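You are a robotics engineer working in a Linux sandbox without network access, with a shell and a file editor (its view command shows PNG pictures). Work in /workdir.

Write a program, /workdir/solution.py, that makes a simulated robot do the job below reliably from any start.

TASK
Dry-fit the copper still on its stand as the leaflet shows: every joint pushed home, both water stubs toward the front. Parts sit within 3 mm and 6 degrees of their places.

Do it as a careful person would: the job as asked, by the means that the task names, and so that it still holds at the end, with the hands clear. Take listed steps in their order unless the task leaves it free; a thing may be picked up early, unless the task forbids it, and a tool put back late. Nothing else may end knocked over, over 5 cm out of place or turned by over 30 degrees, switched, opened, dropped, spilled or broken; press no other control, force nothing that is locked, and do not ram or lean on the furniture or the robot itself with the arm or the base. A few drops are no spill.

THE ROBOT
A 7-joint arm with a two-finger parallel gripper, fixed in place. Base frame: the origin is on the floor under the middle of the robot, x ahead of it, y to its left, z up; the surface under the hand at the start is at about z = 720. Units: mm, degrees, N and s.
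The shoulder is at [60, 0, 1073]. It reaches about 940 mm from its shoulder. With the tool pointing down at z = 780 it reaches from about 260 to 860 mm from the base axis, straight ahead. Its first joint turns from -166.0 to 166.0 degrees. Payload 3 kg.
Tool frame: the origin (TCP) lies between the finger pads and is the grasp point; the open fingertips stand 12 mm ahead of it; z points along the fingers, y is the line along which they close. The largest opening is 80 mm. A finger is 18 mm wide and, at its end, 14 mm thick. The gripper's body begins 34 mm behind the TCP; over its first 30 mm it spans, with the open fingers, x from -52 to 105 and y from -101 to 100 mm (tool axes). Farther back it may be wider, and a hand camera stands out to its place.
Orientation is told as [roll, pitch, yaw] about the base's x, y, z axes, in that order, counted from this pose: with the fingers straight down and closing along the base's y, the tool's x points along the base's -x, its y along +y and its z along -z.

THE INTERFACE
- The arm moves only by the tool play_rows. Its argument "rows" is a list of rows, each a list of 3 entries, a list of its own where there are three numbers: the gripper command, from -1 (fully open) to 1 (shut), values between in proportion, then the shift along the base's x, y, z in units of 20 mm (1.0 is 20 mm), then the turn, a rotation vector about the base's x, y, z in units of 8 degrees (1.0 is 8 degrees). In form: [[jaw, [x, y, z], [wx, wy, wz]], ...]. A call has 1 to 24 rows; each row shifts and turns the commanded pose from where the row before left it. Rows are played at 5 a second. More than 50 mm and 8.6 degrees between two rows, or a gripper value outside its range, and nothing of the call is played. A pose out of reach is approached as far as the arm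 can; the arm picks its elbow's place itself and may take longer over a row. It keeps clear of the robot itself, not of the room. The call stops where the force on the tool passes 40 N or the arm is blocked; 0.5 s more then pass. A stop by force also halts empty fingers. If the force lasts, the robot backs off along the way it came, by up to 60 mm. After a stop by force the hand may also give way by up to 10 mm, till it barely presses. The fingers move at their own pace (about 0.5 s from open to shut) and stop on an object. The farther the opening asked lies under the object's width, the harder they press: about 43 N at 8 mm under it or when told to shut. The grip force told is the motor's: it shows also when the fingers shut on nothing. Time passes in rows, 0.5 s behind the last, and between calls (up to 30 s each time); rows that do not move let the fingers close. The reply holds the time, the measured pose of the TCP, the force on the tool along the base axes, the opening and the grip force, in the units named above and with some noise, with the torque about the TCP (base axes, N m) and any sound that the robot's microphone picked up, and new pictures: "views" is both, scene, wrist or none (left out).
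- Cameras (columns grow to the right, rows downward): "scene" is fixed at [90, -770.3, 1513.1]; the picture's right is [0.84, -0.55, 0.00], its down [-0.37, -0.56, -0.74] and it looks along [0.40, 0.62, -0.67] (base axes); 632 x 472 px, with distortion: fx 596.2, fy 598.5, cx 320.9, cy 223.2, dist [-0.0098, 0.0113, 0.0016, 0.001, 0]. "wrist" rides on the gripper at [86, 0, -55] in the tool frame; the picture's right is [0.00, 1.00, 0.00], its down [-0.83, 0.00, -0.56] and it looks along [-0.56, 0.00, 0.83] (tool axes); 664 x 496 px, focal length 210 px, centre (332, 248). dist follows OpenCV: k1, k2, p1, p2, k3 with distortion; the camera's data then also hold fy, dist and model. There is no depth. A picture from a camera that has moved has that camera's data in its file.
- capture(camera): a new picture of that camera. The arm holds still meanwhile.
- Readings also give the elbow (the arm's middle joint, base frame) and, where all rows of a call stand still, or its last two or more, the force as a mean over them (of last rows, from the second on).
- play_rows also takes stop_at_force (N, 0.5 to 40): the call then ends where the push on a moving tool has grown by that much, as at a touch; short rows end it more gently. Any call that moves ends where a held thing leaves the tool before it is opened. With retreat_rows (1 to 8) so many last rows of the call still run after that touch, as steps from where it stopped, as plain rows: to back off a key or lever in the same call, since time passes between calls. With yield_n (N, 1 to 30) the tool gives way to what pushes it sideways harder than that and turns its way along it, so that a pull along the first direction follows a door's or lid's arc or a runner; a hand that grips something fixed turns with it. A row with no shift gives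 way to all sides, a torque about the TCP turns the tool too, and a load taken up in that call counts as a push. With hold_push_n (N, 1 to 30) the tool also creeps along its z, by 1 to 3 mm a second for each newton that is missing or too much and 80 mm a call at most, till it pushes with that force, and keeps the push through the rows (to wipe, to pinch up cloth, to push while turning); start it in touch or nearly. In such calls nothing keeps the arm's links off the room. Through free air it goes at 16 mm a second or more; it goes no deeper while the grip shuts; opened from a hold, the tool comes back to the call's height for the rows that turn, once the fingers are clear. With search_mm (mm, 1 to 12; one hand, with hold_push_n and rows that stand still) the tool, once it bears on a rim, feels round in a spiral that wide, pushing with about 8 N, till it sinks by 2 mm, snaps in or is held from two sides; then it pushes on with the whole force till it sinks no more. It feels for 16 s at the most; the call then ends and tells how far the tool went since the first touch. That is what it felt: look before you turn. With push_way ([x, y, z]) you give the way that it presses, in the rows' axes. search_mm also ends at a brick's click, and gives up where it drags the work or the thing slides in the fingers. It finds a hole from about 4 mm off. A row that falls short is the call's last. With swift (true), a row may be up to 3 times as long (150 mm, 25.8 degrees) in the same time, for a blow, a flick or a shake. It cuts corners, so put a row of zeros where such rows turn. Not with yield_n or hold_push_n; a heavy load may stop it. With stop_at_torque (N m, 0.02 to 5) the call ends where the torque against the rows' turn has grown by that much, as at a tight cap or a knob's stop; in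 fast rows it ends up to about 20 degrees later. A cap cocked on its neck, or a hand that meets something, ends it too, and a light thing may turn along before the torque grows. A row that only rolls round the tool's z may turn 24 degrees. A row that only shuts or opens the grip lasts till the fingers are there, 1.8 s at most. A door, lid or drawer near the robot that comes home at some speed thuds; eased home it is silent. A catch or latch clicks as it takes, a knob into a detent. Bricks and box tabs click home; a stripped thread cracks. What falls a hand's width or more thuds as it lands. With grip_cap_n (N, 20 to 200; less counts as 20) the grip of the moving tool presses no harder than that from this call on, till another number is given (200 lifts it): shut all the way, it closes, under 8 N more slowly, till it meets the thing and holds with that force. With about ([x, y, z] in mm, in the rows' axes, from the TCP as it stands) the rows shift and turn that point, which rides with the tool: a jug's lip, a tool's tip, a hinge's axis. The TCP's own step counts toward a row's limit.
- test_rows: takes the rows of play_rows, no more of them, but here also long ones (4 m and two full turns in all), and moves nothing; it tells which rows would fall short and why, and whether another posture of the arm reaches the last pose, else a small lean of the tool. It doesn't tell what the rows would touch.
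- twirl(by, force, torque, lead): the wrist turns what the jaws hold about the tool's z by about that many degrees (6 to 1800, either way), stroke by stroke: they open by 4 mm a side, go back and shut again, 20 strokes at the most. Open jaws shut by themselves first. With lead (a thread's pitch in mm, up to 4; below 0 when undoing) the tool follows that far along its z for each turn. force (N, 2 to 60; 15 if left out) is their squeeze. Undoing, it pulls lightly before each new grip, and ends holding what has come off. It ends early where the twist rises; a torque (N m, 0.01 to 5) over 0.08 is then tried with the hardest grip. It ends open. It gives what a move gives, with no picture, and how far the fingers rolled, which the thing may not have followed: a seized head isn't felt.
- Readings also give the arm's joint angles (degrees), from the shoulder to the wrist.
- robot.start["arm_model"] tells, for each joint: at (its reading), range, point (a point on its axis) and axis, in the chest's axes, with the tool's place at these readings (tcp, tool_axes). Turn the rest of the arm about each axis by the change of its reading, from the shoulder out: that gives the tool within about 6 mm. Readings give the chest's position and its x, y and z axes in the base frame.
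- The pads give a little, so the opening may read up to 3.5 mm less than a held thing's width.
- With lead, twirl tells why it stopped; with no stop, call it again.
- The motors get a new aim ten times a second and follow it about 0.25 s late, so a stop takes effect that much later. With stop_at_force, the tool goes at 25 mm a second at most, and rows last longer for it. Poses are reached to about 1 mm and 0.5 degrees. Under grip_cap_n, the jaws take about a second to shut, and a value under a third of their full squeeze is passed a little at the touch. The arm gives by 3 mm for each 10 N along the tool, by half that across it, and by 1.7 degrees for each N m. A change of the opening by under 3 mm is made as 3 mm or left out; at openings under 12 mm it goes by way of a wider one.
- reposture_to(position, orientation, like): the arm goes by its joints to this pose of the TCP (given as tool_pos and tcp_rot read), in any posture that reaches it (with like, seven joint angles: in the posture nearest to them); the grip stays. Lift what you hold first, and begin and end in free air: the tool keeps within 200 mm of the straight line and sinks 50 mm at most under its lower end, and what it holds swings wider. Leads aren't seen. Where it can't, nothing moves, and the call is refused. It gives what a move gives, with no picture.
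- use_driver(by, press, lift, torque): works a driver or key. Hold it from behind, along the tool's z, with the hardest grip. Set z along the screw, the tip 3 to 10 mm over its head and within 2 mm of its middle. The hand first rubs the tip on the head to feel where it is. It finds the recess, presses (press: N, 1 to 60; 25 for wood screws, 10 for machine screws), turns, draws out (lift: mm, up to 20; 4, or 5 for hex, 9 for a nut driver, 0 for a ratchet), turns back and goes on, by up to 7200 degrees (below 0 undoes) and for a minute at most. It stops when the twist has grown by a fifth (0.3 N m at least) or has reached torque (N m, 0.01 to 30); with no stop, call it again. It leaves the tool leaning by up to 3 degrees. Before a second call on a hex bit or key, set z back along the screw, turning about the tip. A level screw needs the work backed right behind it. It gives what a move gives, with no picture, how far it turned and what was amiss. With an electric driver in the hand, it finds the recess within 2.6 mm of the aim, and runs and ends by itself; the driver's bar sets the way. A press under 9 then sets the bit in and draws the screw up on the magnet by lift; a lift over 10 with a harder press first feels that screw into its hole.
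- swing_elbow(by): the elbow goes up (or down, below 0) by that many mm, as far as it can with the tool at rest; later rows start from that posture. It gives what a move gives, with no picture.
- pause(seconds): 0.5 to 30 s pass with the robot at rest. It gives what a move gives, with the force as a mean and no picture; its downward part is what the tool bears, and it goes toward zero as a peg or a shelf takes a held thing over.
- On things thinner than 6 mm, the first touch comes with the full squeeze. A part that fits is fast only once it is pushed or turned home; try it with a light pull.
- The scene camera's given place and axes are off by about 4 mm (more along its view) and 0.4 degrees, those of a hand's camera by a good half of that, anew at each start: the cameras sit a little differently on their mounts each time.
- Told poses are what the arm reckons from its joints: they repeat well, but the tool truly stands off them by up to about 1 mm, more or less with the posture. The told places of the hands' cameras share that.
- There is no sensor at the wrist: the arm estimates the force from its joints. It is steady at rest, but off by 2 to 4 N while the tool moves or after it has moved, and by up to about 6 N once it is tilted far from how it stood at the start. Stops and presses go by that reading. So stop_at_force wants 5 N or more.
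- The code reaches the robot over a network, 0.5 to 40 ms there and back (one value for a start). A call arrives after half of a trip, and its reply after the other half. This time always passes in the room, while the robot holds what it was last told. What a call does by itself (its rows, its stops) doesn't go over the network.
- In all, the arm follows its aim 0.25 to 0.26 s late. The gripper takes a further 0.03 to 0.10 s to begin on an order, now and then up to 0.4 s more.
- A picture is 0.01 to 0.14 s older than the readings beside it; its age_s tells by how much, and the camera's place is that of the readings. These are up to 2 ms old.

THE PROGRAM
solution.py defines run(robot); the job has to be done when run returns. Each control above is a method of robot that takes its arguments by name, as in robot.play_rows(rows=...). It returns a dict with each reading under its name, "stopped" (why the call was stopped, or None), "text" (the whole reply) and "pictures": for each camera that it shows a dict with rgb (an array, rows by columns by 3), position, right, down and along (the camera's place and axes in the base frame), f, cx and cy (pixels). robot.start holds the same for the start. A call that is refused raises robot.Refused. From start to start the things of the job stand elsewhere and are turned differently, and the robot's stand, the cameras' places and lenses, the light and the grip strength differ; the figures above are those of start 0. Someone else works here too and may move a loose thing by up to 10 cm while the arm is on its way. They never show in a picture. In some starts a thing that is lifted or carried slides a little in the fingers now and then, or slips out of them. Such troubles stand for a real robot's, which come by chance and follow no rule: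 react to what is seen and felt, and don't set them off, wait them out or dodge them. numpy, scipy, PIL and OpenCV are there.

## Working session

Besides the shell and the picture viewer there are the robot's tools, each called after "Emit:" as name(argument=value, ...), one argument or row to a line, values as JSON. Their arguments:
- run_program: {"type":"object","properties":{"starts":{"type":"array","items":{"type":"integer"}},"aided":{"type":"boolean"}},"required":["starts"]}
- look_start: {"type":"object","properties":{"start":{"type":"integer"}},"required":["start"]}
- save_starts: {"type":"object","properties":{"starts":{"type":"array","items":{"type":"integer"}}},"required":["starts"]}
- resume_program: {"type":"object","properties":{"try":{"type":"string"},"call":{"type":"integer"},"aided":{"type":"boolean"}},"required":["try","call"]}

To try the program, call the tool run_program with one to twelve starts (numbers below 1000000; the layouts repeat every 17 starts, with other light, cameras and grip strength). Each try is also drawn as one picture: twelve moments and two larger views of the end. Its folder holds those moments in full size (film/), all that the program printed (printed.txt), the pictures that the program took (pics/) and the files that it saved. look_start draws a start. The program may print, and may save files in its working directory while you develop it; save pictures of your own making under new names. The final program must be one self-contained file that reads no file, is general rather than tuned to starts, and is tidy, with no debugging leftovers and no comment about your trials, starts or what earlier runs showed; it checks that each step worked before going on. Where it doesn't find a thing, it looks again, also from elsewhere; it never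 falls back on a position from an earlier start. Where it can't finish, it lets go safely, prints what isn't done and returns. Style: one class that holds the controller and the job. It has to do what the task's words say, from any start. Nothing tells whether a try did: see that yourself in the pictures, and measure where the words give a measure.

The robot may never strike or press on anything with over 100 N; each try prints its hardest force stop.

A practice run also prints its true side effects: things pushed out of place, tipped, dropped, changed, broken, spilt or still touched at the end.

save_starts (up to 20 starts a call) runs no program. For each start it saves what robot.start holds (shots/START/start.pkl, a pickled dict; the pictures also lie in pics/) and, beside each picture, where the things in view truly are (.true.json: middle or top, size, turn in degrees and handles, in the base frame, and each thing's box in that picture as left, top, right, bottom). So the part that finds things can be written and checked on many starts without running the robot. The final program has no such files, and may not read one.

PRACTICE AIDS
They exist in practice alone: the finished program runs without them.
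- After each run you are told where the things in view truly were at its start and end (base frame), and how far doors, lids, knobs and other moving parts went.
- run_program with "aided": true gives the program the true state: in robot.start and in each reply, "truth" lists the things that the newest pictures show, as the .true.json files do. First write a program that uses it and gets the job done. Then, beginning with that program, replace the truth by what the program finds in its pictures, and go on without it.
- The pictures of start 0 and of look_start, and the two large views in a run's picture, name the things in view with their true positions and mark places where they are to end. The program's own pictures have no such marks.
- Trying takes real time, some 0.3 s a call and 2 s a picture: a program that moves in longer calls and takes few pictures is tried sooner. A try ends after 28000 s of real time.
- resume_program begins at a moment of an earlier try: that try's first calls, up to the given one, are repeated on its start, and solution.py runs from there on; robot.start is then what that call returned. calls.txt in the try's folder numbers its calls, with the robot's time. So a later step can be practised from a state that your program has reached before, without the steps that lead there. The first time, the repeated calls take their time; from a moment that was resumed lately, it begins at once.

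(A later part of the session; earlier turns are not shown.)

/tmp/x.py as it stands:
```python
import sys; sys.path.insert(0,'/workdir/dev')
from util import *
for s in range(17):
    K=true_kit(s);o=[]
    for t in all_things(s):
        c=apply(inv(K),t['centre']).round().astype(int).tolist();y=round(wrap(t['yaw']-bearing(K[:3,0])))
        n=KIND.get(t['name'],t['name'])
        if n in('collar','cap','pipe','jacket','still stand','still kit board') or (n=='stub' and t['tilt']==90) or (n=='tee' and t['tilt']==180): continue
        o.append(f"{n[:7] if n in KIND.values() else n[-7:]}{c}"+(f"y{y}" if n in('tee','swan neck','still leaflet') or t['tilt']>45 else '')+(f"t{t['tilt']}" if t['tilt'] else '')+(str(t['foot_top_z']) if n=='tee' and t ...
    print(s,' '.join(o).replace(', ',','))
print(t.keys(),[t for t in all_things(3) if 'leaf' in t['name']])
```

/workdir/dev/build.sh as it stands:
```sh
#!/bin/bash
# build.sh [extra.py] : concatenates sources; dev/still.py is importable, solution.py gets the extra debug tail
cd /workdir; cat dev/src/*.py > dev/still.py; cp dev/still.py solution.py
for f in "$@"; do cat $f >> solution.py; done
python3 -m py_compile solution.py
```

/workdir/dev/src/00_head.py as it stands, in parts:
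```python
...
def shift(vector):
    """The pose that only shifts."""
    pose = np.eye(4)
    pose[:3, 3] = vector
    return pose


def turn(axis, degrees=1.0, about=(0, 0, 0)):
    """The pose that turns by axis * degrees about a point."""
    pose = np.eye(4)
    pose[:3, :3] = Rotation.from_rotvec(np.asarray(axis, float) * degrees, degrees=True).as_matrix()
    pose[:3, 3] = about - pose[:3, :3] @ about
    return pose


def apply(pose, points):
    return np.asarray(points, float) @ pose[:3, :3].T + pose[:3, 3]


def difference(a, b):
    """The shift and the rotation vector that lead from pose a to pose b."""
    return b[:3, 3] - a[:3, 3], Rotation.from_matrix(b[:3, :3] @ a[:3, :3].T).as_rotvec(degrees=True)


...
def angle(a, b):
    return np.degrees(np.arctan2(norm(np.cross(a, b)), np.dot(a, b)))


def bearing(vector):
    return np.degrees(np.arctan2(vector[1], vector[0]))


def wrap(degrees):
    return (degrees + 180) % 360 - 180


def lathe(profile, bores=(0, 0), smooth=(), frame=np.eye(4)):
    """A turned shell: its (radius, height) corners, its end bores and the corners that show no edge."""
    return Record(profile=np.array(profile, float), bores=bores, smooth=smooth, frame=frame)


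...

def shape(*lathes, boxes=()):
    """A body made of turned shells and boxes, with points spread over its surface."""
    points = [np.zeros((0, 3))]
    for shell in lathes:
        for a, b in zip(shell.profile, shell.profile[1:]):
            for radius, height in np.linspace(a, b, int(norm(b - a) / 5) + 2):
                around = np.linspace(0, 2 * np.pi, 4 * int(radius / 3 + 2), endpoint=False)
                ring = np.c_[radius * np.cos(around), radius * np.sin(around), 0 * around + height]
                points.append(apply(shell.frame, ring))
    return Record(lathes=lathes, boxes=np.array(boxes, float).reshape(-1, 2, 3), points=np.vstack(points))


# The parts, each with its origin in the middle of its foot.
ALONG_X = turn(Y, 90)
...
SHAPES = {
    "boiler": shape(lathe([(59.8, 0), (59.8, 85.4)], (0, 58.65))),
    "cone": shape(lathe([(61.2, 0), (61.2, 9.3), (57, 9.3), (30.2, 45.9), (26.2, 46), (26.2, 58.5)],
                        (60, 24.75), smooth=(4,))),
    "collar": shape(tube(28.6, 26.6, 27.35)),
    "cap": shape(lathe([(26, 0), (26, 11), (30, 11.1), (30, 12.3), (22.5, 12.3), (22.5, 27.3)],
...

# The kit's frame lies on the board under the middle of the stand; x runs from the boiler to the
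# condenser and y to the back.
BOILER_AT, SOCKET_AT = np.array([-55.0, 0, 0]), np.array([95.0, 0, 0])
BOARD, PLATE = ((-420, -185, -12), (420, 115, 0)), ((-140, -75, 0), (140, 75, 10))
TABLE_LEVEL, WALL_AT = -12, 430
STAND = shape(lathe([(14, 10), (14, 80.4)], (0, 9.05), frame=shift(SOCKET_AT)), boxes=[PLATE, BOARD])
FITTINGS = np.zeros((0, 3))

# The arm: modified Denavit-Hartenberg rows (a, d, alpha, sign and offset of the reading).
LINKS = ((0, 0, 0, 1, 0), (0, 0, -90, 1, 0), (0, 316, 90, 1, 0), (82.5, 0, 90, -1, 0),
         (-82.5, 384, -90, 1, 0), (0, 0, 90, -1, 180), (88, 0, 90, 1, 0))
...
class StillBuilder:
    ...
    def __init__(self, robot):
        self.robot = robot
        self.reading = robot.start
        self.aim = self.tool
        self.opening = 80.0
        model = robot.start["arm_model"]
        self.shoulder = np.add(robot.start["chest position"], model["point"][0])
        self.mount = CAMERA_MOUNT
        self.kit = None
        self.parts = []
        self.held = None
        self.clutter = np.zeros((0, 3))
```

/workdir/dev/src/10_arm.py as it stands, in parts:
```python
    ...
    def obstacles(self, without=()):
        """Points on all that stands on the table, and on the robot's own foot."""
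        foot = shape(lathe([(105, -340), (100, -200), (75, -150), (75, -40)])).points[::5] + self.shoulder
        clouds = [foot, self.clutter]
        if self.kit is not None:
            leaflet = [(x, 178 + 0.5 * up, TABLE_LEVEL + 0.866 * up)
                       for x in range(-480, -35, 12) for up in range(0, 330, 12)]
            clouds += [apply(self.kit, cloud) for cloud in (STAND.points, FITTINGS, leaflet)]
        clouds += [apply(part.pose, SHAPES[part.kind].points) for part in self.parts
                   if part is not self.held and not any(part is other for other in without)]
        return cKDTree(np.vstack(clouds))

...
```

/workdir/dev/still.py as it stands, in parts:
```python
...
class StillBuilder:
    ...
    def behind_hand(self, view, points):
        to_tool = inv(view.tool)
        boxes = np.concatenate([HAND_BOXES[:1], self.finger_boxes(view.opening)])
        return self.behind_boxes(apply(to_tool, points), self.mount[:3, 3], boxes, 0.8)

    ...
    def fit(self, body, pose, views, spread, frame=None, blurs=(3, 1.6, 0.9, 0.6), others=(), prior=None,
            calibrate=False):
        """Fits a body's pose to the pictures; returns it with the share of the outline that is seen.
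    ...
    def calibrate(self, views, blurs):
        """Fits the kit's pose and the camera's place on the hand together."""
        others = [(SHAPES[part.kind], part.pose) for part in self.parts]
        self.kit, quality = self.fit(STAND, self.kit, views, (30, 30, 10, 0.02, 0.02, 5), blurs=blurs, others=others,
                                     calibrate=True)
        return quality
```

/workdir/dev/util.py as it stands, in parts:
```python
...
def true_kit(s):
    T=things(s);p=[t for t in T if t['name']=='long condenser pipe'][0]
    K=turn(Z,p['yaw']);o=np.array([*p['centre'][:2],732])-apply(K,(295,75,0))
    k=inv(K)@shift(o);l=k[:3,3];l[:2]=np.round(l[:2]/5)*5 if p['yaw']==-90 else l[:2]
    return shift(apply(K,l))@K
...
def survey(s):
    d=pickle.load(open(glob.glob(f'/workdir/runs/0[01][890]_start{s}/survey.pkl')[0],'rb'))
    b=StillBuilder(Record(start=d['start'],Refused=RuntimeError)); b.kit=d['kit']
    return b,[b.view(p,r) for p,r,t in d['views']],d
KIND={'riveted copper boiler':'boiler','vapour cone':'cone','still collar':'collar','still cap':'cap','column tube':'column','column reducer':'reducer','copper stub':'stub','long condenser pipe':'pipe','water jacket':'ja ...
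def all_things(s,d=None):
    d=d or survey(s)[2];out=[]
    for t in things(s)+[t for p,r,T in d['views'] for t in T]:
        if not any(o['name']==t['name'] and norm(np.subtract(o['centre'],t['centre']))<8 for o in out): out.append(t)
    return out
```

```bash
cd /workdir; sed -i "s/t\['yaw'\]/t.get('yaw',0)/; s/t\['tilt'\]/t.get('tilt',0)/g" /tmp/x.py; python3 /tmp/x.py
```

```text
0 boiler[-401,79,42] cone[-363,-161,29] column[145,-156,40] reducer[-215,-120,34] stub[340,-9,23] tee[449,89,17]y62 swan ne[-75,-141,17]y165 leaflet[-259,275,121]y0 g cloth[89,270,6]
1 boiler[-385,86,42] cone[-377,-100,29] column[178,-168,40] reducer[-215,-119,34] stub[370,-4,23] tee[387,-103,29]y-67 swan ne[-73,-160,17]y177 g cloth[89,271,6] leaflet[-312,325,121]y0
2 boiler[-345,45,42] cone[-373,-103,29] column[148,-123,40] reducer[-215,-121,34] stub[350,-72,23] tee[448,-19,17]y-121 swan ne[-35,-146,17]y178 leaflet[-324,270,121]y10 g cloth[89,269,6]
3 boiler[-449,45,39]t8 cone[-375,-165,27]t10 column[180,-71,40] reducer[-215,-120,34] stub[361,-35,23] tee[243,156,17]y102 swan ne[107,-185,12]y-167t5 g cloth[89,270,6] leaflet[-303,281,121]y12
4 boiler[-392,13,42] cone[-389,-165,26]t9 column[190,173,8]y178t90 reducer[-215,-121,34] stub[390,-64,23] tee[322,-31,29]y68 swan ne[71,-173,17]y16 leaflet[-266,247,121]y-4 g cloth[89,269,6]
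5 boiler[-369,73,42] cone[-428,-97,28]t11 column[215,70,40] reducer[-243,-153,34] stub[344,-47,23] tee[395,-31,29]y166 swan ne[-3,-194,12]y35t5 leaflet[-343,273,121]y5
6 boiler[-354,74,42] cone[-432,-157,24]t7 column[140,185,9]y-4t89 reducer[-275,-143,34] stub[358,-41,23] tee[364,160,7]y-6t92[714.0,763.0] swan ne[-118,-167,17]y-178 g cloth[89,273,3] leaflet[-310,300,121]y2
7 boiler[-437,79,40]t10 cone[-430,-110,28]t10 column[37,170,8]y0t90 reducer[-215,-119,34] stub[347,-28,23] tee[350,31,29]y90 swan ne[95,-180,17]y-180 leaflet[-290,294,121]y0
8 boiler[-367,55,42] cone[-423,-159,25]t7 column[202,-164,40] reducer[-215,-120,34] stub[357,-20,23] tee[253,146,17]y27 swan ne[-81,-175,12]y-23t5 leaflet[-254,281,121]y0 g cloth[89,270,6]
9 boiler[-382,72,42] cone[-395,-163,26]t8 column[174,-100,40] reducer[-216,-120,34] stub[383,-10,23] tee[451,67,17]y92 swan ne[-88,-170,17]y167 leaflet[-264,286,121]y-8 g cloth[89,270,6]
10 boiler[-362,73,42] cone[-358,-160,29] column[183,46,40] reducer[-216,-120,34] stub[335,-54,23] tee[274,154,17]y-12 swan ne[71,-180,17]y7 leaflet[-273,320,121]y-1 g cloth[89,270,6]
11 boiler[-383,46,42] cone[-357,-133,29] column[215,70,40] reducer[-214,-120,34] stub[351,-47,23] tee[276,-177,29]y-95 swan ne[-61,-148,17]y-151 leaflet[-339,315,121]y0 g cloth[90,270,6]
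12 boiler[-446,72,39]t9 cone[-391,-150,27]t9 column[183,94,40] reducer[-203,-164,34] stub[348,-47,23] tee[226,-165,29]y153 swan ne[27,-190,12]y-172t5 leaflet[-270,298,121]y5 g cloth[89,270,6]
13 boiler[-395,86,42] cone[-399,-168,25]t8 column[175,179,8]y-178t90 reducer[-257,-121,34] stub[374,-47,23] tee[265,-168,29]y-96 swan ne[-45,-128,17]y-22 g cloth[89,271,6] leaflet[-310,270,121]y-1
14 boiler[-401,71,42] cone[-428,-117,28]t11 column[86,184,10]y-173t88 reducer[-290,-16,34] stub[376,-37,23] tee[232,114,29]y139 swan ne[133,-189,12]y-160t5 leaflet[-315,268,121]y3
15 boiler[-358,67,42] cone[-434,-155,24]t7 column[-23,-134,40] reducer[-276,-158,34] stub[349,-15,23] tee[471,56,0]y88t91[715.0,749.0] swan ne[111,-140,17]y-153 g cloth[89,269,6] leaflet[-289,290,121]y4
16 boiler[-393,18,42] cone[-434,-128,26]t9 column[154,-161,40] reducer[-216,-120,34] stub[374,-31,23] tee[373,-115,29]y-78 swan ne[-82,-127,17]y-17 leaflet[-272,308,121]y-1 g cloth[89,270,6]
dict_keys(['name', 'centre', 'corners', 'top_z', 'own_corners', 'lies_open']) [{'name': 'still leaflet', 'centre': [781.0, 308.0, 853.0], 'size': [420.0, 193.0, 265.0], 'yaw': -78.0, 'tilt': 0, 'foot_top_z': [720.0, 985.0]}]
```

```bash
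cd /workdir; python3 - <<'E'
p='dev/src/00_head.py';s=open(p).read()
old=s[s.index('def shape('):s.index('# The parts, each')]
new='''def skin(lathes, grow=0.0, spacing=5):
    """Points spread over turned shells, `grow` mm outside their surface."""
    points = []
    for shell in lathes:
        profile = shell.profile + (grow, 0)
        profile[[0, -1], 1] += -grow, grow
        for a, b in zip(profile, profile[1:]):
            for radius, height in np.linspace(a, b, int(norm(b - a) / spacing) + 2):
                around = np.linspace(0, 2 * np.pi, 4 * int(1.6 * radius / spacing + 2), endpoint=False)
                ring = np.c_[radius * np.cos(around), radius * np.sin(around), 0 * around + height]
                points.append(apply(shell.frame, ring))
    return np.vstack(points)


def shape(*lathes, boxes=()):
    """A body made of turned shells and boxes."""
    return Record(lathes=lathes, boxes=np.array(boxes, float).reshape(-1, 2, 3), points=skin(lathes))


'''
s=s.replace(old,new)
s=s.replace('''# The kit's frame lies''','''KIT = ("boiler", "cone", "collar", "cap", "column", "reducer", "stub", "pipe", "tee", "stub", "jacket", "tee", "stub",
       "swan neck")
# How each part can rest: its leans from upright, and its turns about its own axis before it leans.
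RESTS = {
    "boiler": ((0, 9), (0,)), "cone": ((0, 9), (0,)), "collar": ((0, 90), (0,)), "cap": ((0, 180), (0,)),
    "column": ((0, 90), (0,)), "reducer": ((0, 90), (0,)), "stub": ((0, 90), (0,)), "pipe": ((0, 90), (0,)),
    "jacket": ((0, 90), (0,)), "tee": ((0, 90, 180), (-10, 35, 70, 110, 145, 190)), "swan neck": ((0, 90), (0,)),
}

# The kit's frame lies''')
s=s.replace('''STAND = shape(lathe([(14, 10), (14, 80.4)], (0, 9.05), frame=shift(SOCKET_AT)), boxes=[PLATE, BOARD])
FITTINGS = np.zeros((0, 3))
''','''SOCKET = shape(lathe([(14, 10), (14, 80.4)], (0, 9.05), frame=shift(SOCKET_AT)))
STAND = shape(*SOCKET.lathes, boxes=[PLATE, BOARD])
PINS = shape(*[lathe([(5, 10), (5, 14), (2, 21.5)], smooth=(0, 1), frame=shift(BOILER_AT) @ turn(Z, way) @ shift(65.4 * X))
               for way in (30, 150, 270)])
PEGS = shape(*[lathe([(radius, 0), (radius, height), (0.1, height + 0.1)], frame=shift((x, y, 0)))
               for x, y, radius, height in ((215, 70, 19, 14), (-215, -120, 20, 12), (290, -10, 10, 16), (370, -5, 6.5, 12),
                                            (210, -10, 7, 14), (295, 75, 6.5, 50), (370, 75, 9.5, 30), (-75, -140, 7, 8),
                                            (75, -140, 7, 8))])
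CRADLES, CRADLE_LEVEL = np.array([(240, -100, 0), (310, -100, 0)], float), 8
CHOCKS = np.array([at + (x, side * y, z) for at in CRADLES for x, side, y, z in
                   product((-11.5, -8.5, 8.5, 11.5), (-1, 1), (11, 14, 17), (2, 5, 8, 11, 14))])
FITTINGS = np.vstack([SOCKET.points, PINS.points, PEGS.points, CHOCKS])
''')
open(p,'w').write(s)
p='dev/src/10_arm.py';s=open(p).read()
old=s[s.index("        clouds = [foot, self.clutter]"):s.index("        clouds += [apply(part.pose")]
s=s.replace(old,"        clouds = [foot, self.clutter] + ([] if self.kit is None else [apply(self.kit, FITTINGS)])\n")
s=s.replace("shape(lathe([(105, -340), (100, -200), (75, -150), (75, -40)])).points[::5] + self.shoulder","skin([lathe([(105, -340), (100, -200), (75, -150), (75, -40)])], spacing=12) + self.shoulder")
open(p,'w').write(s)
E
cat > dev/src/35_parts.py <<'E'

    # ---------------------------------------------------------------- finding the parts

    @staticmethod
    def support(spots):
        """The height of what carries a part at these places of the kit."""
        level = np.full(spots.shape[:-1], float(TABLE_LEVEL))
        for low, high in STAND.boxes[::-1]:
            level[((spots[..., :2] > low[:2]) & (spots[..., :2] < high[:2])).all(-1)] = high[2]
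        return level

    def colour_maps(self, views):
        """For each view, how much its pixels look like copper, yellow cloth and paper, and which are usable."""
        layers = []
        for view in views:
            logs = np.log(cv2.GaussianBlur(view.rgb, (0, 0), 0.8) + 6)
            camera = view.tool @ self.mount
            pixels = np.dstack(np.meshgrid(*map(np.arange, logs.shape[1::-1])))
            rays = np.dstack([(pixels - view.centre) / view.focus, np.ones(logs.shape[:2])])
            free = ~self.behind_hand(view, apply(camera, 300 * rays[::4, ::4]).reshape(-1, 3))
            free = cv2.resize(np.uint8(free.reshape(rays[::4, ::4].shape[:2])), logs.shape[1::-1])
            local = inv(self.kit) @ camera
            rays = rays @ local[:3, :3].T
            spots = local[:3, 3] - rays * local[2, 3] / np.minimum(rays[..., 2:], -0.05)
            ground = self.support(spots)
            near = (abs(spots[..., 0]) < 560) & (abs(spots[..., 1] + 35) < 200) & (free > 0)
            layers.append((logs[..., :2] - logs[..., 1:], ground, near, cv2.erode(free, np.ones((9, 9)))))
        for level in (TABLE_LEVEL, 0, PLATE[1][2]):
            if level not in self.tones:
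                self.tones[level] = np.median(np.vstack([hue[near & (ground == level)] for hue, ground, near, _ in layers]), 0)
        maps = []
        for hue, ground, _, free in layers:
            usual = sum((ground == level) * tone[0] for level, tone in self.tones.items())
            wood = self.tones[TABLE_LEVEL]
            cloth = np.clip((hue[..., 1] - hue[..., 0] - wood[1] + wood[0] - 0.3) / 0.15, 0, 1)
            copper = np.clip((hue[..., 0] - cv2.dilate(usual, np.ones((5, 5))) - 0.03) / 0.1, 0, 1) * (1 - cloth)
            paper = np.clip((wood[0] - hue[..., 0] - 0.08) / 0.08, 0, 1) * (ground == TABLE_LEVEL)
            maps.append(np.float32(np.dstack([np.log(np.dstack([copper, cloth, paper]) + 0.15), 0 * free + 1]) * free[..., None]))
        return maps

    def carve(self, views):
        """How surely each cell of the space over the table is copper, cloth or paper in all the views."""
        volume = np.zeros((*SPACE_CELLS[::-1], 4), np.float32)
        for view, colours in zip(views, self.colour_maps(views)):
            lens = np.array([(view.focus, 0, view.centre[0]), (0, view.focus, view.centre[1]), (0, 0, 1)])
            to_pixel = lens @ (inv(view.tool @ self.mount) @ self.kit @ shift(SPACE_CORNER))[:3] * (CELL, CELL, CELL, 1)
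            for level, sheet in enumerate(volume):
                plane = np.c_[to_pixel[:, :2], to_pixel[:, 2:] @ (level, 1)]
                sheet += cv2.warpPerspective(colours, plane, SPACE_CELLS[:2], flags=cv2.INTER_LINEAR | cv2.WARP_INVERSE_MAP)
        seen = volume[..., 3:]
        return ((np.exp(volume[..., :3] / np.maximum(seen, 1)) - 0.15) * (seen > 1.9)).transpose(3, 2, 1, 0)

    @staticmethod
    def resting_poses(kind):
        """The ways in which a part can rest on a level surface, with its middle over the origin."""
        points, (leans, rolls) = SHAPES[kind].points, RESTS[kind]
        for lean in leans:
            plain = kind != "tee" and kind != "swan neck"
            step = 360 if plain and lean % 180 == 0 else 45 if lean < 45 and plain else min(20, 900 / np.ptp(points, axis=0).max())
            alike = kind in ("collar", "column", "stub", "pipe", "jacket") or (kind, lean) == ("swan neck", 0)
            for yaw, roll in product(np.arange(0, 180 if alike else 360, step), rolls if lean == 90 else (0,)):
                pose = turn(Z, yaw) @ turn(X, lean) @ turn(Z, roll)
                turned = apply(pose, points)
                yield shift(-np.r_[turned.mean(0)[:2], turned[:, 2].min()]) @ pose

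    @staticmethod
    def likeness(copper, kind, pose, places):
        """How well a part fills the carved copper, and leaves the space round it empty, at these cells."""
        score = 0
        for points, weight in zip(TEMPLATES[kind], (1, -1)):
            points = apply(pose, points)
            cells = np.rint(points[(points[:, 2] > points[:, 2].min() + (weight < 0) * 8) & (points[:, 2] < 125)] / CELL)
            at = np.ravel_multi_index(places.T, copper.shape)[:, None] + np.int32(cells @ copper.strides / copper.itemsize)
            score = score + weight * copper.take(at, mode="clip").mean(1)
        return score

    def candidates(self, copper, kind, count):
        """The likeliest poses of a kind of part."""
        solid = np.float32(copper[..., 2:].max(2) > 0.45)
        spots = np.argwhere(cv2.morphologyEx(cv2.dilate(solid, np.ones((2, 2))), cv2.MORPH_CLOSE, np.ones((13, 13))))
        local = np.c_[spots * CELL + SPACE_CORNER[:2], np.zeros(len(spots))]
        level = self.support(local)
        found = []
        for pose in self.resting_poses(kind):
            lean = angle(pose[:3, 2], Z)
            local[:, 2] = TABLE_LEVEL if 0 < lean < 45 else level
            if kind == "stub" and lean > 45:
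                local[norm(local[:, None, :2] - CRADLES[:, :2], axis=2).min(1) < 15, 2] = CRADLE_LEVEL
            scores = self.likeness(copper, kind, pose, np.c_[spots, np.int32(np.rint((local[:, 2] - SPACE_CORNER[2]) / CELL))])
            for _ in range(4):
                best = scores.argmax()
                found.append((scores[best], local[best].copy(), pose))
                scores[norm(local[:, :2] - local[best, :2], axis=1) < 20] = -1
        chosen = []
        for score, place, pose in sorted(found, key=lambda entry: -entry[0]):
            rivals = [other for _, spot, other in chosen if norm(spot[:2] - place[:2]) < 20]
            if len(rivals) < (4 if kind == "tee" else 2) and all(norm(difference(pose, other)[1]) > 35 for other in rivals):
                chosen.append((score, place, pose))
            if len(chosen) == count:
                break
        return [(score, self.kit @ shift(place) @ pose) for score, place, pose in chosen]
E
python3 - <<'E'
p='/workdir/dev/src/00_head.py';s=open(p).read()
s=s.replace('''# The kit's frame lies''','''

def template(body, count=120):
    """Points just inside a body and points in the air round it."""
    inside, outside = skin(body.lathes, -2, 3), skin(body.lathes, 7, 4)
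    outside = outside[cKDTree(body.points).query(outside)[0] > 6]
    return [np.random.default_rng(0).permutation(points)[:count] for points in (inside, outside)]


TEMPLATES = {kind: template(body) for kind, body in SHAPES.items()}

# The kit's frame lies''').replace("}\n\n\n\ndef template","}\n\n\ndef template")
s=s.replace('''
# The arm: modified''','''SPACE_CORNER, SPACE_CELLS, CELL = np.array([-612, -300, TABLE_LEVEL]), (408, 240, 50), 3

# The arm: modified''')
s=s.replace("        self.held = None\n","        self.held = None\n        self.tones = {}\n")
open(p,'w').write(s)
E
dev/build.sh; cat > /tmp/x.py <<'E'
import sys; sys.path.insert(0,'/workdir/dev')
from util import *
ims=[]
for s in (6,14,15):
    b,V,d=survey(s);t=time.time()
    q=b.calibrate(V,(8,5,3,1.6,.9,.6))
    vol=b.carve(V);print(time.time()-t,b.tones)
    cu=np.ascontiguousarray(vol[0])
    im=np.dstack([cu[...,3:].max(2),vol[1][...,2:].max(2),vol[2][...,0]]).transpose(1,0,2)[::-1]
    ims.append(cv2.resize(np.clip(im*255,0,255).astype(np.uint8),None,fx=2,fy=2))
    im=np.dstack([cu[...,5],cu[...,12],cu[...,22]]).transpose(1,0,2)[::-1]
    ims.append(cv2.resize(np.clip(im*255,0,255).astype(np.uint8),None,fx=2,fy=2))
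    if s==6:
      for k in SHAPES:
        t=time.time();c=b.candidates(cu,k,6)
        print(k,round(time.time()-t,1),[(round(float(sc),2),apply(inv(b.kit)@T,SHAPES[k].points.mean(0)).round().astype(int).tolist(),round(angle(T[:3,2],Z))) for sc,T in c])
sheet(ims,2)
E
python3 /tmp/x.py
```

```text
1.3212394714355469 {-12: array([0.22, 0.28], dtype=float32), 0: array([-0.03,  0.11], dtype=float32), 10: array([0.02, 0.05], dtype=float32)}
boiler 0.1 [(0.57, [-354, 72, 43], 0), (0.53, [-354, 72, 40], 9), (0.39, [-435, -156, 40], 9), (0.38, [-432, -153, 40], 9), (0.28, [-426, -177, 31], 0), (0.26, [-336, 63, 40], 9)]
cone 0.1 [(0.56, [-432, -153, 21], 9), (0.51, [-429, -153, 21], 9), (0.29, [-357, 75, 21], 9), (0.28, [-360, 75, 21], 9), (0.26, [-408, -150, 21], 9), (0.25, [-408, -150, 21], 9)]
collar 0.1 [(0.79, [-213, -30, 13], 0), (0.73, [-216, 66, 13], 0), (0.52, [-276, -144, 29], 90), (0.51, [-276, -141, 29], 90), (0.45, [-402, -129, 29], 90), (0.44, [-414, -192, 17], 90)]
cap 0.0 [(0.78, [-216, -30, 12], 0), (0.75, [-216, -27, 15], 180), (0.63, [-276, -141, 15], 180), (0.59, [-276, -144, 12], 0), (0.52, [-216, 66, 15], 180), (0.47, [-219, 66, 12], 0)]
column 0.2 [(0.52, [-273, -144, 40], 0), (0.47, [141, 186, 9], 90), (0.45, [141, 183, 9], 90), (0.43, [-81, -156, 21], 90), (0.39, [-429, -195, 9], 90), (0.39, [-102, -156, 21], 90)]
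reducer 0.3 [(0.63, [-276, -144, 31], 0), (0.57, [-285, -141, 22], 90), (0.44, [-399, -126, 31], 0), (0.43, [-66, -159, 22], 90), (0.43, [-396, -129, 22], 90), (0.42, [-417, -195, 10], 90)]
stub 0.1 [(0.78, [240, -102, 16], 90), (0.76, [309, -99, 16], 90), (0.75, [240, -99, 16], 90), (0.75, [357, -42, 23], 0), (0.73, [312, -99, 16], 90), (0.65, [-183, -168, 8], 90)]
pipe 0.4 [(0.55, [372, 75, 137], 0), (0.52, [-117, -165, 8], 90), (0.52, [-96, -165, 8], 90), (0.5, [-144, -168, 8], 90), (0.46, [-75, -165, 8], 90), (0.44, [294, 75, 137], 0)]
jacket 0.2 [(0.71, [-93, -165, 11], 90), (0.69, [-147, -168, 11], 90), (0.65, [-114, -165, 11], 90), (0.62, [-168, -168, 11], 90), (0.59, [369, 75, 60], 0), (0.39, [-120, -168, 60], 0)]
tee 1.2 [(0.73, [216, -9, 28], 180), (0.7, [-57, -165, 16], 90), (0.69, [-180, -168, 16], 90), (0.68, [-165, -168, 30], 0), (0.67, [-174, -171, 16], 90), (0.67, [-174, -168, 16], 90)]
swan neck 0.8 [(0.64, [-120, -168, 23], 0), (0.55, [-99, -168, 23], 0), (0.54, [-123, -168, 9], 90), (0.49, [-78, -168, 23], 0), (0.47, [-141, -168, 23], 0), (0.43, [-144, -171, 9], 90)]
1.3126857280731201 {-12: array([0.13, 0.22], dtype=float32), 0: array([-0.14,  0.04], dtype=float32), 10: array([-0.08, -0.02], dtype=float32)}
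1.2899024486541748 {-12: array([0.16, 0.2 ], dtype=float32), 0: array([-0.1 ,  0.04], dtype=float32), 10: array([-0.04, -0.02], dtype=float32)}
```

View /tmp/a.png

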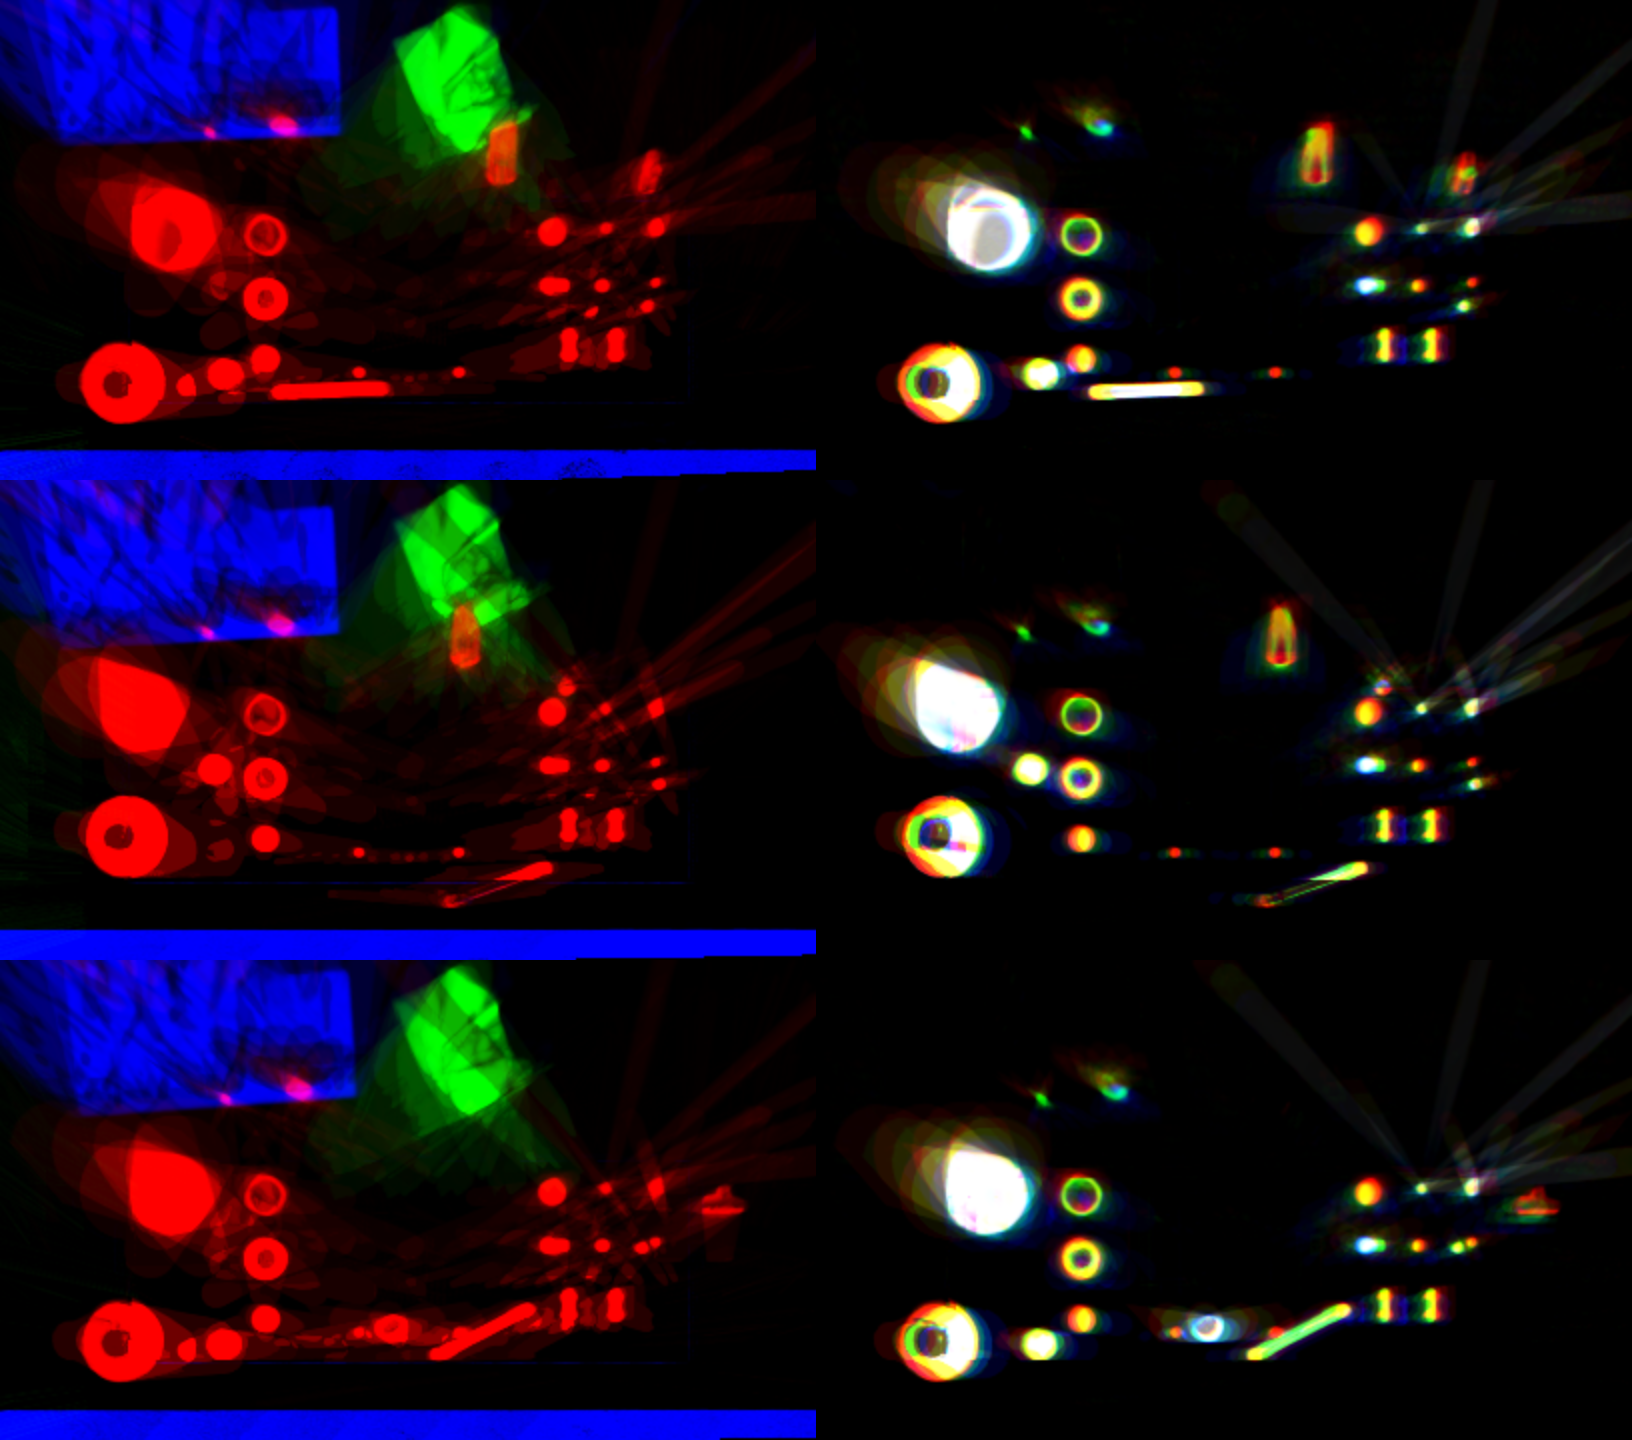

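```bash
cd /workdir; cat >> dev/src/35_parts.py <<'E'

    def scenery(self, without=None):
        """The bodies that may hide a part, with their poses."""
        return [(SOCKET, self.kit)] + [(SHAPES[part.kind], part.pose) for part in self.parts
                                       if part is not without and part is not self.held]

    def fit_resting(self, kind, pose, views, others, blurs=(2.2, 1.4, 0.9, 0.6)):
        """Fits a part that rests on the board, on the table or on both."""
        body = SHAPES[kind]
        middle = apply(pose, body.points.mean(0))
        others = [(other, at) for other, at in others if norm(apply(at, other.points.mean(0)) - middle) < 190]
        lean = 8 if kind in ("boiler", "cone", "swan neck") or abs(pose[2, 2]) < 0.7 else 0.3
        return self.fit(body, pose, views, (8, 8, 0.5 + lean / 3, lean, lean, 25), shift(middle), blurs, others)

    def find_parts(self, views, kinds):
        """Looks for these parts among the copper that the known ones do not account for."""
        copper, cloth, paper = map(np.ascontiguousarray, self.carve(views))
        self.note_clutter(cloth, paper)

        def strike_out(part):
            cells = (apply(inv(self.kit) @ part.pose, SHAPES[part.kind].points) - SPACE_CORNER) / CELL
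            patch = np.zeros(copper.shape[:2], np.uint8)
            cv2.fillConvexPoly(patch, cv2.convexHull(np.int32(cells[:, 1::-1].round())), 1)
            copper[cv2.dilate(patch, np.ones((5, 5))) > 0] = 0

        for part in self.parts:
            strike_out(part)
        copper[paper[..., 0] > 0.5] = 0
        for kind in sorted(kinds, key=SEARCH_ORDER.index):
            best = Record(score=FOUND)
            log = []
            for likeness, pose in self.candidates(copper, kind, 12 if kind == "tee" else 7):
                pose, quality = self.fit_resting(kind, pose, views, self.scenery())
                log.append((likeness + 2 * quality, likeness, quality, pose))
                if likeness + 2 * quality > best.score:
                    best = Record(kind=kind, pose=pose, score=likeness + 2 * quality, placed=False)
            self.log.append((kind, log))
            if best.score > FOUND:
                self.parts.append(best)
                strike_out(best)

    def note_clutter(self, cloth, paper):
        """Keeps the cloth, and the leaflet that leans back from its foot, as obstacles."""
        foot = cv2.morphologyEx(np.uint8(paper[..., 0] > 0.5), cv2.MORPH_OPEN, np.ones((5, 5)))
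        foot[:, :int((BOARD[1][1] - SPACE_CORNER[1]) / CELL)] = 0
        foot[:, -25:] = 0
        edge = np.array([(x, row.argmax(), 0) for x, row in enumerate(foot) if row.any()][::3]).reshape(-1, 1, 3) * CELL
        sheet = edge + np.arange(0, 330, 10)[:, None] * (0, 0.5, 0.866)
        folds = np.argwhere(cloth[::2, ::2, :16:2] > 0.7) * 2 * CELL
        self.clutter = apply(self.kit, np.vstack([sheet.reshape(-1, 3), folds]) + SPACE_CORNER)
E
python3 - <<'E'
p='/workdir/dev/src/00_head.py';s=open(p).read()
s=s.replace('''# How each part can rest''','''SEARCH_ORDER = ("boiler", "cone", "swan neck", "cap", "reducer", "collar", "column", "pipe", "jacket", "tee", "stub")
FOUND = 0.9
# How each part can rest''')
s=s.replace("        self.tones = {}\n","        self.tones = {}\n        self.log = []\n")
open(p,'w').write(s)
E
dev/build.sh; cat > dev/ev_find.py <<'E'
import sys; sys.path.insert(0,'/workdir/dev')
from util import *
def centre(kind,T):
    p=SHAPES[kind].points;return apply(T,(p.min(0)+p.max(0))/2)
for s in map(int,sys.argv[1:]):
    b,V,d=survey(s);t=time.time()
    q=b.calibrate(V,(8,5,3,1.6,.9,.6))
    b.find_parts(V,KIT);T=all_things(s,d);o=[]
    off=apply(inv(b.kit),true_kit(s)[:3,3])
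    for (kind,log) in b.log:
        log=sorted(log,key=lambda l:-l[0])
        err=lambda P:min([(norm(apply(inv(b.kit),centre(kind,P))-apply(inv(true_kit(s)),t['centre'])),t['tilt'],t['yaw']) for t in T if KIND.get(t['name'])==kind])
        e,tl,yw=err(log[0][3]);wrong=max([l[0] for l in log if err(l[3])[0]>12 or abs(angle(l[3][:3,2],Z)-err(l[3])[1])>30],default=0)
        a=angle(log[0][3][:3,2],Z)-tl
        y=f" y{wrap(bearing(log[0][3][:3,0])-yw):.0f}" if kind=='tee' and tl<45 else ''
        o.append(f"{kind[:4]} {log[0][0]:.1f}/{wrong:.1f}"+(f" E{e:.0f}" if e>3 else '')+(f" A{a:.0f}" if abs(a)>3 else '')+y)
    print(s,f'{time.time()-t:.0f}s',' | '.join(o),flush=True)
E
export OMP_NUM_THREADS=1; (python3 dev/ev_find.py 0 1 2 3 4 5 6 7 8 > /tmp/o1 2>&1 &  python3 dev/ev_find.py 9 10 11 12 13 14 15 16 >/tmp/o2 2>&1; wait); cat /tmp/o1 /tmp/o2
```

```text
0 8s boil 1.7/0.8 | cone 2.1/0.9 | swan 1.9/1.4 | cap 2.0/1.6 | redu 2.0/1.1 | coll 2.0/0.8 | colu 2.0/0.9 | pipe 1.9/1.1 | jack 1.8/1.0 | tee 2.0/1.5 | tee 1.1/1.1 E133 A-88 | stub 2.0/1.1 | stub 1.8/1.1 A6 | stub 1.1/1.1 E151 A99
1 7s boil 1.6/1.0 | cone 1.9/0.7 | swan 1.9/1.5 | cap 1.9/1.5 | redu 1.7/1.1 | coll 1.6/0.8 | colu 1.5/0.7 | pipe 1.7/1.0 | jack 1.7/0.8 | tee 1.7/1.5 | tee 1.6/1.5 y1 | stub 1.8/0.9 | stub 1.7/1.0 E5 A-6 | stub 1.6/1.0 E4
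2 8s boil 1.7/1.0 | cone 2.1/0.8 | swan 1.8/1.5 | cap 2.0/1.6 | redu 2.0/1.1 | coll 1.8/0.7 | colu 1.9/0.6 | pipe 1.9/1.1 | jack 1.8/0.9 | tee 1.9/1.5 | tee 1.1/1.1 E122 A-88 | stub 1.9/1.1 | stub 1.8/1.2 E5 A5 | stub 1.2/1.2 E655 A-90
3 8s boil 1.6/0.9 | cone 1.9/0.8 | swan 1.6/1.2 | cap 2.1/1.7 | redu 2.1/1.2 | coll 1.9/0.7 | colu 1.9/0.7 | pipe 2.0/1.1 | jack 2.0/1.0 | tee 2.0/1.6 | tee 1.3/1.3 E125 A-85 | stub 2.2/1.3 | stub 2.0/1.3 A-3 | stub 1.3/1.3 E772
4 8s boil 1.9/0.9 | cone 2.1/0.9 | swan 1.8/1.4 | cap 2.1/1.7 | redu 2.2/1.1 | coll 2.0/0.8 | colu 1.7/1.1 | pipe 2.0/1.2 | jack 2.0/1.0 | tee 2.1/1.7 y-0 | tee 2.0/1.7 | stub 2.0/1.3 | stub 1.8/1.3 E4 A-4 | stub 1.8/1.3 E3 A3
5 8s boil 1.9/0.9 | cone 2.1/0.9 | swan 1.3/1.3 E16 | cap 2.2/1.7 | redu 2.0/1.2 | coll 2.0/0.8 | colu 2.0/0.9 | pipe 2.0/1.2 | jack 2.0/1.0 | tee 2.1/1.7 | tee 1.8/1.2 y-1 | stub 2.1/1.0 | stub 1.9/1.0 A-4 | stub 1.9/1.0 A-5
6 8s boil 1.6/0.8 | cone 1.8/0.7 | swan 1.9/1.5 A3 | cap 1.8/1.5 | redu 1.6/1.1 | coll 1.6/0.7 | colu 1.4/0.9 | pipe 1.7/1.1 | jack 1.7/0.8 | tee 1.6/1.3 | tee 1.2/1.2 E124 A-95 | stub 1.7/1.0 | stub 1.6/1.1 E3 A-4 | stub 1.1/1.1 E199 A91
7 8s boil 1.7/0.9 | cone 2.1/0.9 | swan 1.8/1.5 | cap 2.1/1.7 | redu 2.1/1.2 | coll 2.0/0.8 | colu 1.8/1.1 | pipe 2.1/1.1 | jack 2.0/1.0 | tee 2.0/1.6 | tee 2.0/1.5 y-1 | stub 2.0/1.1 | stub 1.9/1.1 A-4 | stub 1.8/1.1 A5
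8 8s boil 2.0/0.8 | cone 2.2/0.9 | swan 1.9/1.3 | cap 2.3/1.7 | redu 2.3/1.2 | coll 2.2/0.8 | colu 2.1/0.9 | pipe 2.2/1.3 | jack 2.2/1.0 | tee 2.2/1.8 | tee 1.3/1.3 E88 A-97 | stub 2.3/1.2 | stub 2.1/1.3 A-3 | stub 1.3/1.3 E201
9 8s boil 1.7/0.8 | cone 2.0/0.8 | swan 1.8/1.4 | cap 2.0/1.6 | redu 2.0/1.1 | coll 1.9/0.7 | colu 1.9/0.8 | pipe 2.0/1.1 | jack 1.8/1.0 | tee 1.9/1.5 | tee 1.1/1.1 E133 A-84 | stub 1.7/1.1 | stub 1.7/1.1 E5 A-5 | stub 1.1/1.1 E98
10 8s boil 1.9/0.9 | cone 2.2/0.6 | swan 1.8/1.5 | cap 2.1/1.7 | redu 2.2/1.2 | coll 2.0/0.7 | colu 1.8/0.8 | pipe 2.0/1.1 | jack 2.0/0.9 | tee 2.0/1.6 | tee 1.2/1.2 E126 A-95 | stub 2.2/1.1 | stub 1.8/1.2 E4 A-4 | stub 1.2/1.2 E224
11 8s boil 1.9/1.0 | cone 2.2/0.7 | swan 1.9/1.4 | cap 2.1/1.7 | redu 2.2/1.1 | coll 2.0/0.8 | colu 1.9/0.9 | pipe 2.0/1.2 | jack 2.0/1.1 | tee 2.1/1.7 | tee 2.1/1.5 E9 y83 | stub 2.2/0.8 | stub 1.9/1.1 | stub 1.9/1.1 A-6
12 8s boil 1.6/0.9 | cone 1.9/0.8 | swan 1.4/0.8 E5 A-3 | cap 1.9/1.6 | redu 1.7/1.1 | coll 1.8/1.2 | colu 1.4/0.8 | pipe 1.8/1.2 | jack 1.9/1.0 | tee 1.9/1.6 y1 | tee 1.8/1.4 | stub 1.9/1.3 | stub 1.7/1.3 A-5 | stub 1.7/1.3 A-4
13 9s boil 1.8/0.8 | cone 2.2/0.8 | swan 2.1/1.6 | cap 2.2/1.6 | redu 2.2/1.2 | coll 2.1/0.9 | colu 1.8/1.2 | pipe 2.2/1.2 | jack 2.2/1.1 | tee 2.2/1.8 | tee 1.9/1.3 E10 y99 | stub 2.3/1.3 | stub 2.0/1.3 | stub 1.9/1.3
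14 7s boil 1.8/1.0 | cone 2.0/0.7 | swan 1.8/1.3 | cap 2.2/1.7 | redu 2.2/1.0 | coll 2.0/0.8 | colu 1.7/1.2 A5 | pipe 2.1/1.2 | jack 2.1/1.0 | tee 2.2/1.7 | tee 1.3/1.3 E124 A-93 | stub 2.3/1.0 | stub 2.1/1.0 | stub 1.0/1.0 E462 A16
15 8s boil 1.6/0.8 | cone 1.9/0.6 | swan 1.8/1.3 | cap 1.9/1.6 | redu 1.8/1.2 | coll 1.7/0.6 | colu 1.7/0.7 | pipe 1.8/1.0 | jack 1.7/0.9 | tee 1.7/1.4 | tee 1.1/1.1 E131 A-88 | stub 1.7/1.1 | stub 1.7/1.1 A-4 | stub 1.1/1.1 E162 A100
16 7s boil 1.9/0.9 | cone 2.0/0.7 | swan 1.8/1.4 | cap 2.0/1.7 | redu 2.1/1.2 | coll 1.9/0.8 | colu 2.1/0.9 | pipe 2.0/1.1 | jack 1.9/1.0 | tee 2.0/1.6 | tee 1.9/1.4 y0 | stub 2.0/1.0 | stub 1.9/1.1 E4 A-6 | stub 1.8/1.1 A-5
```

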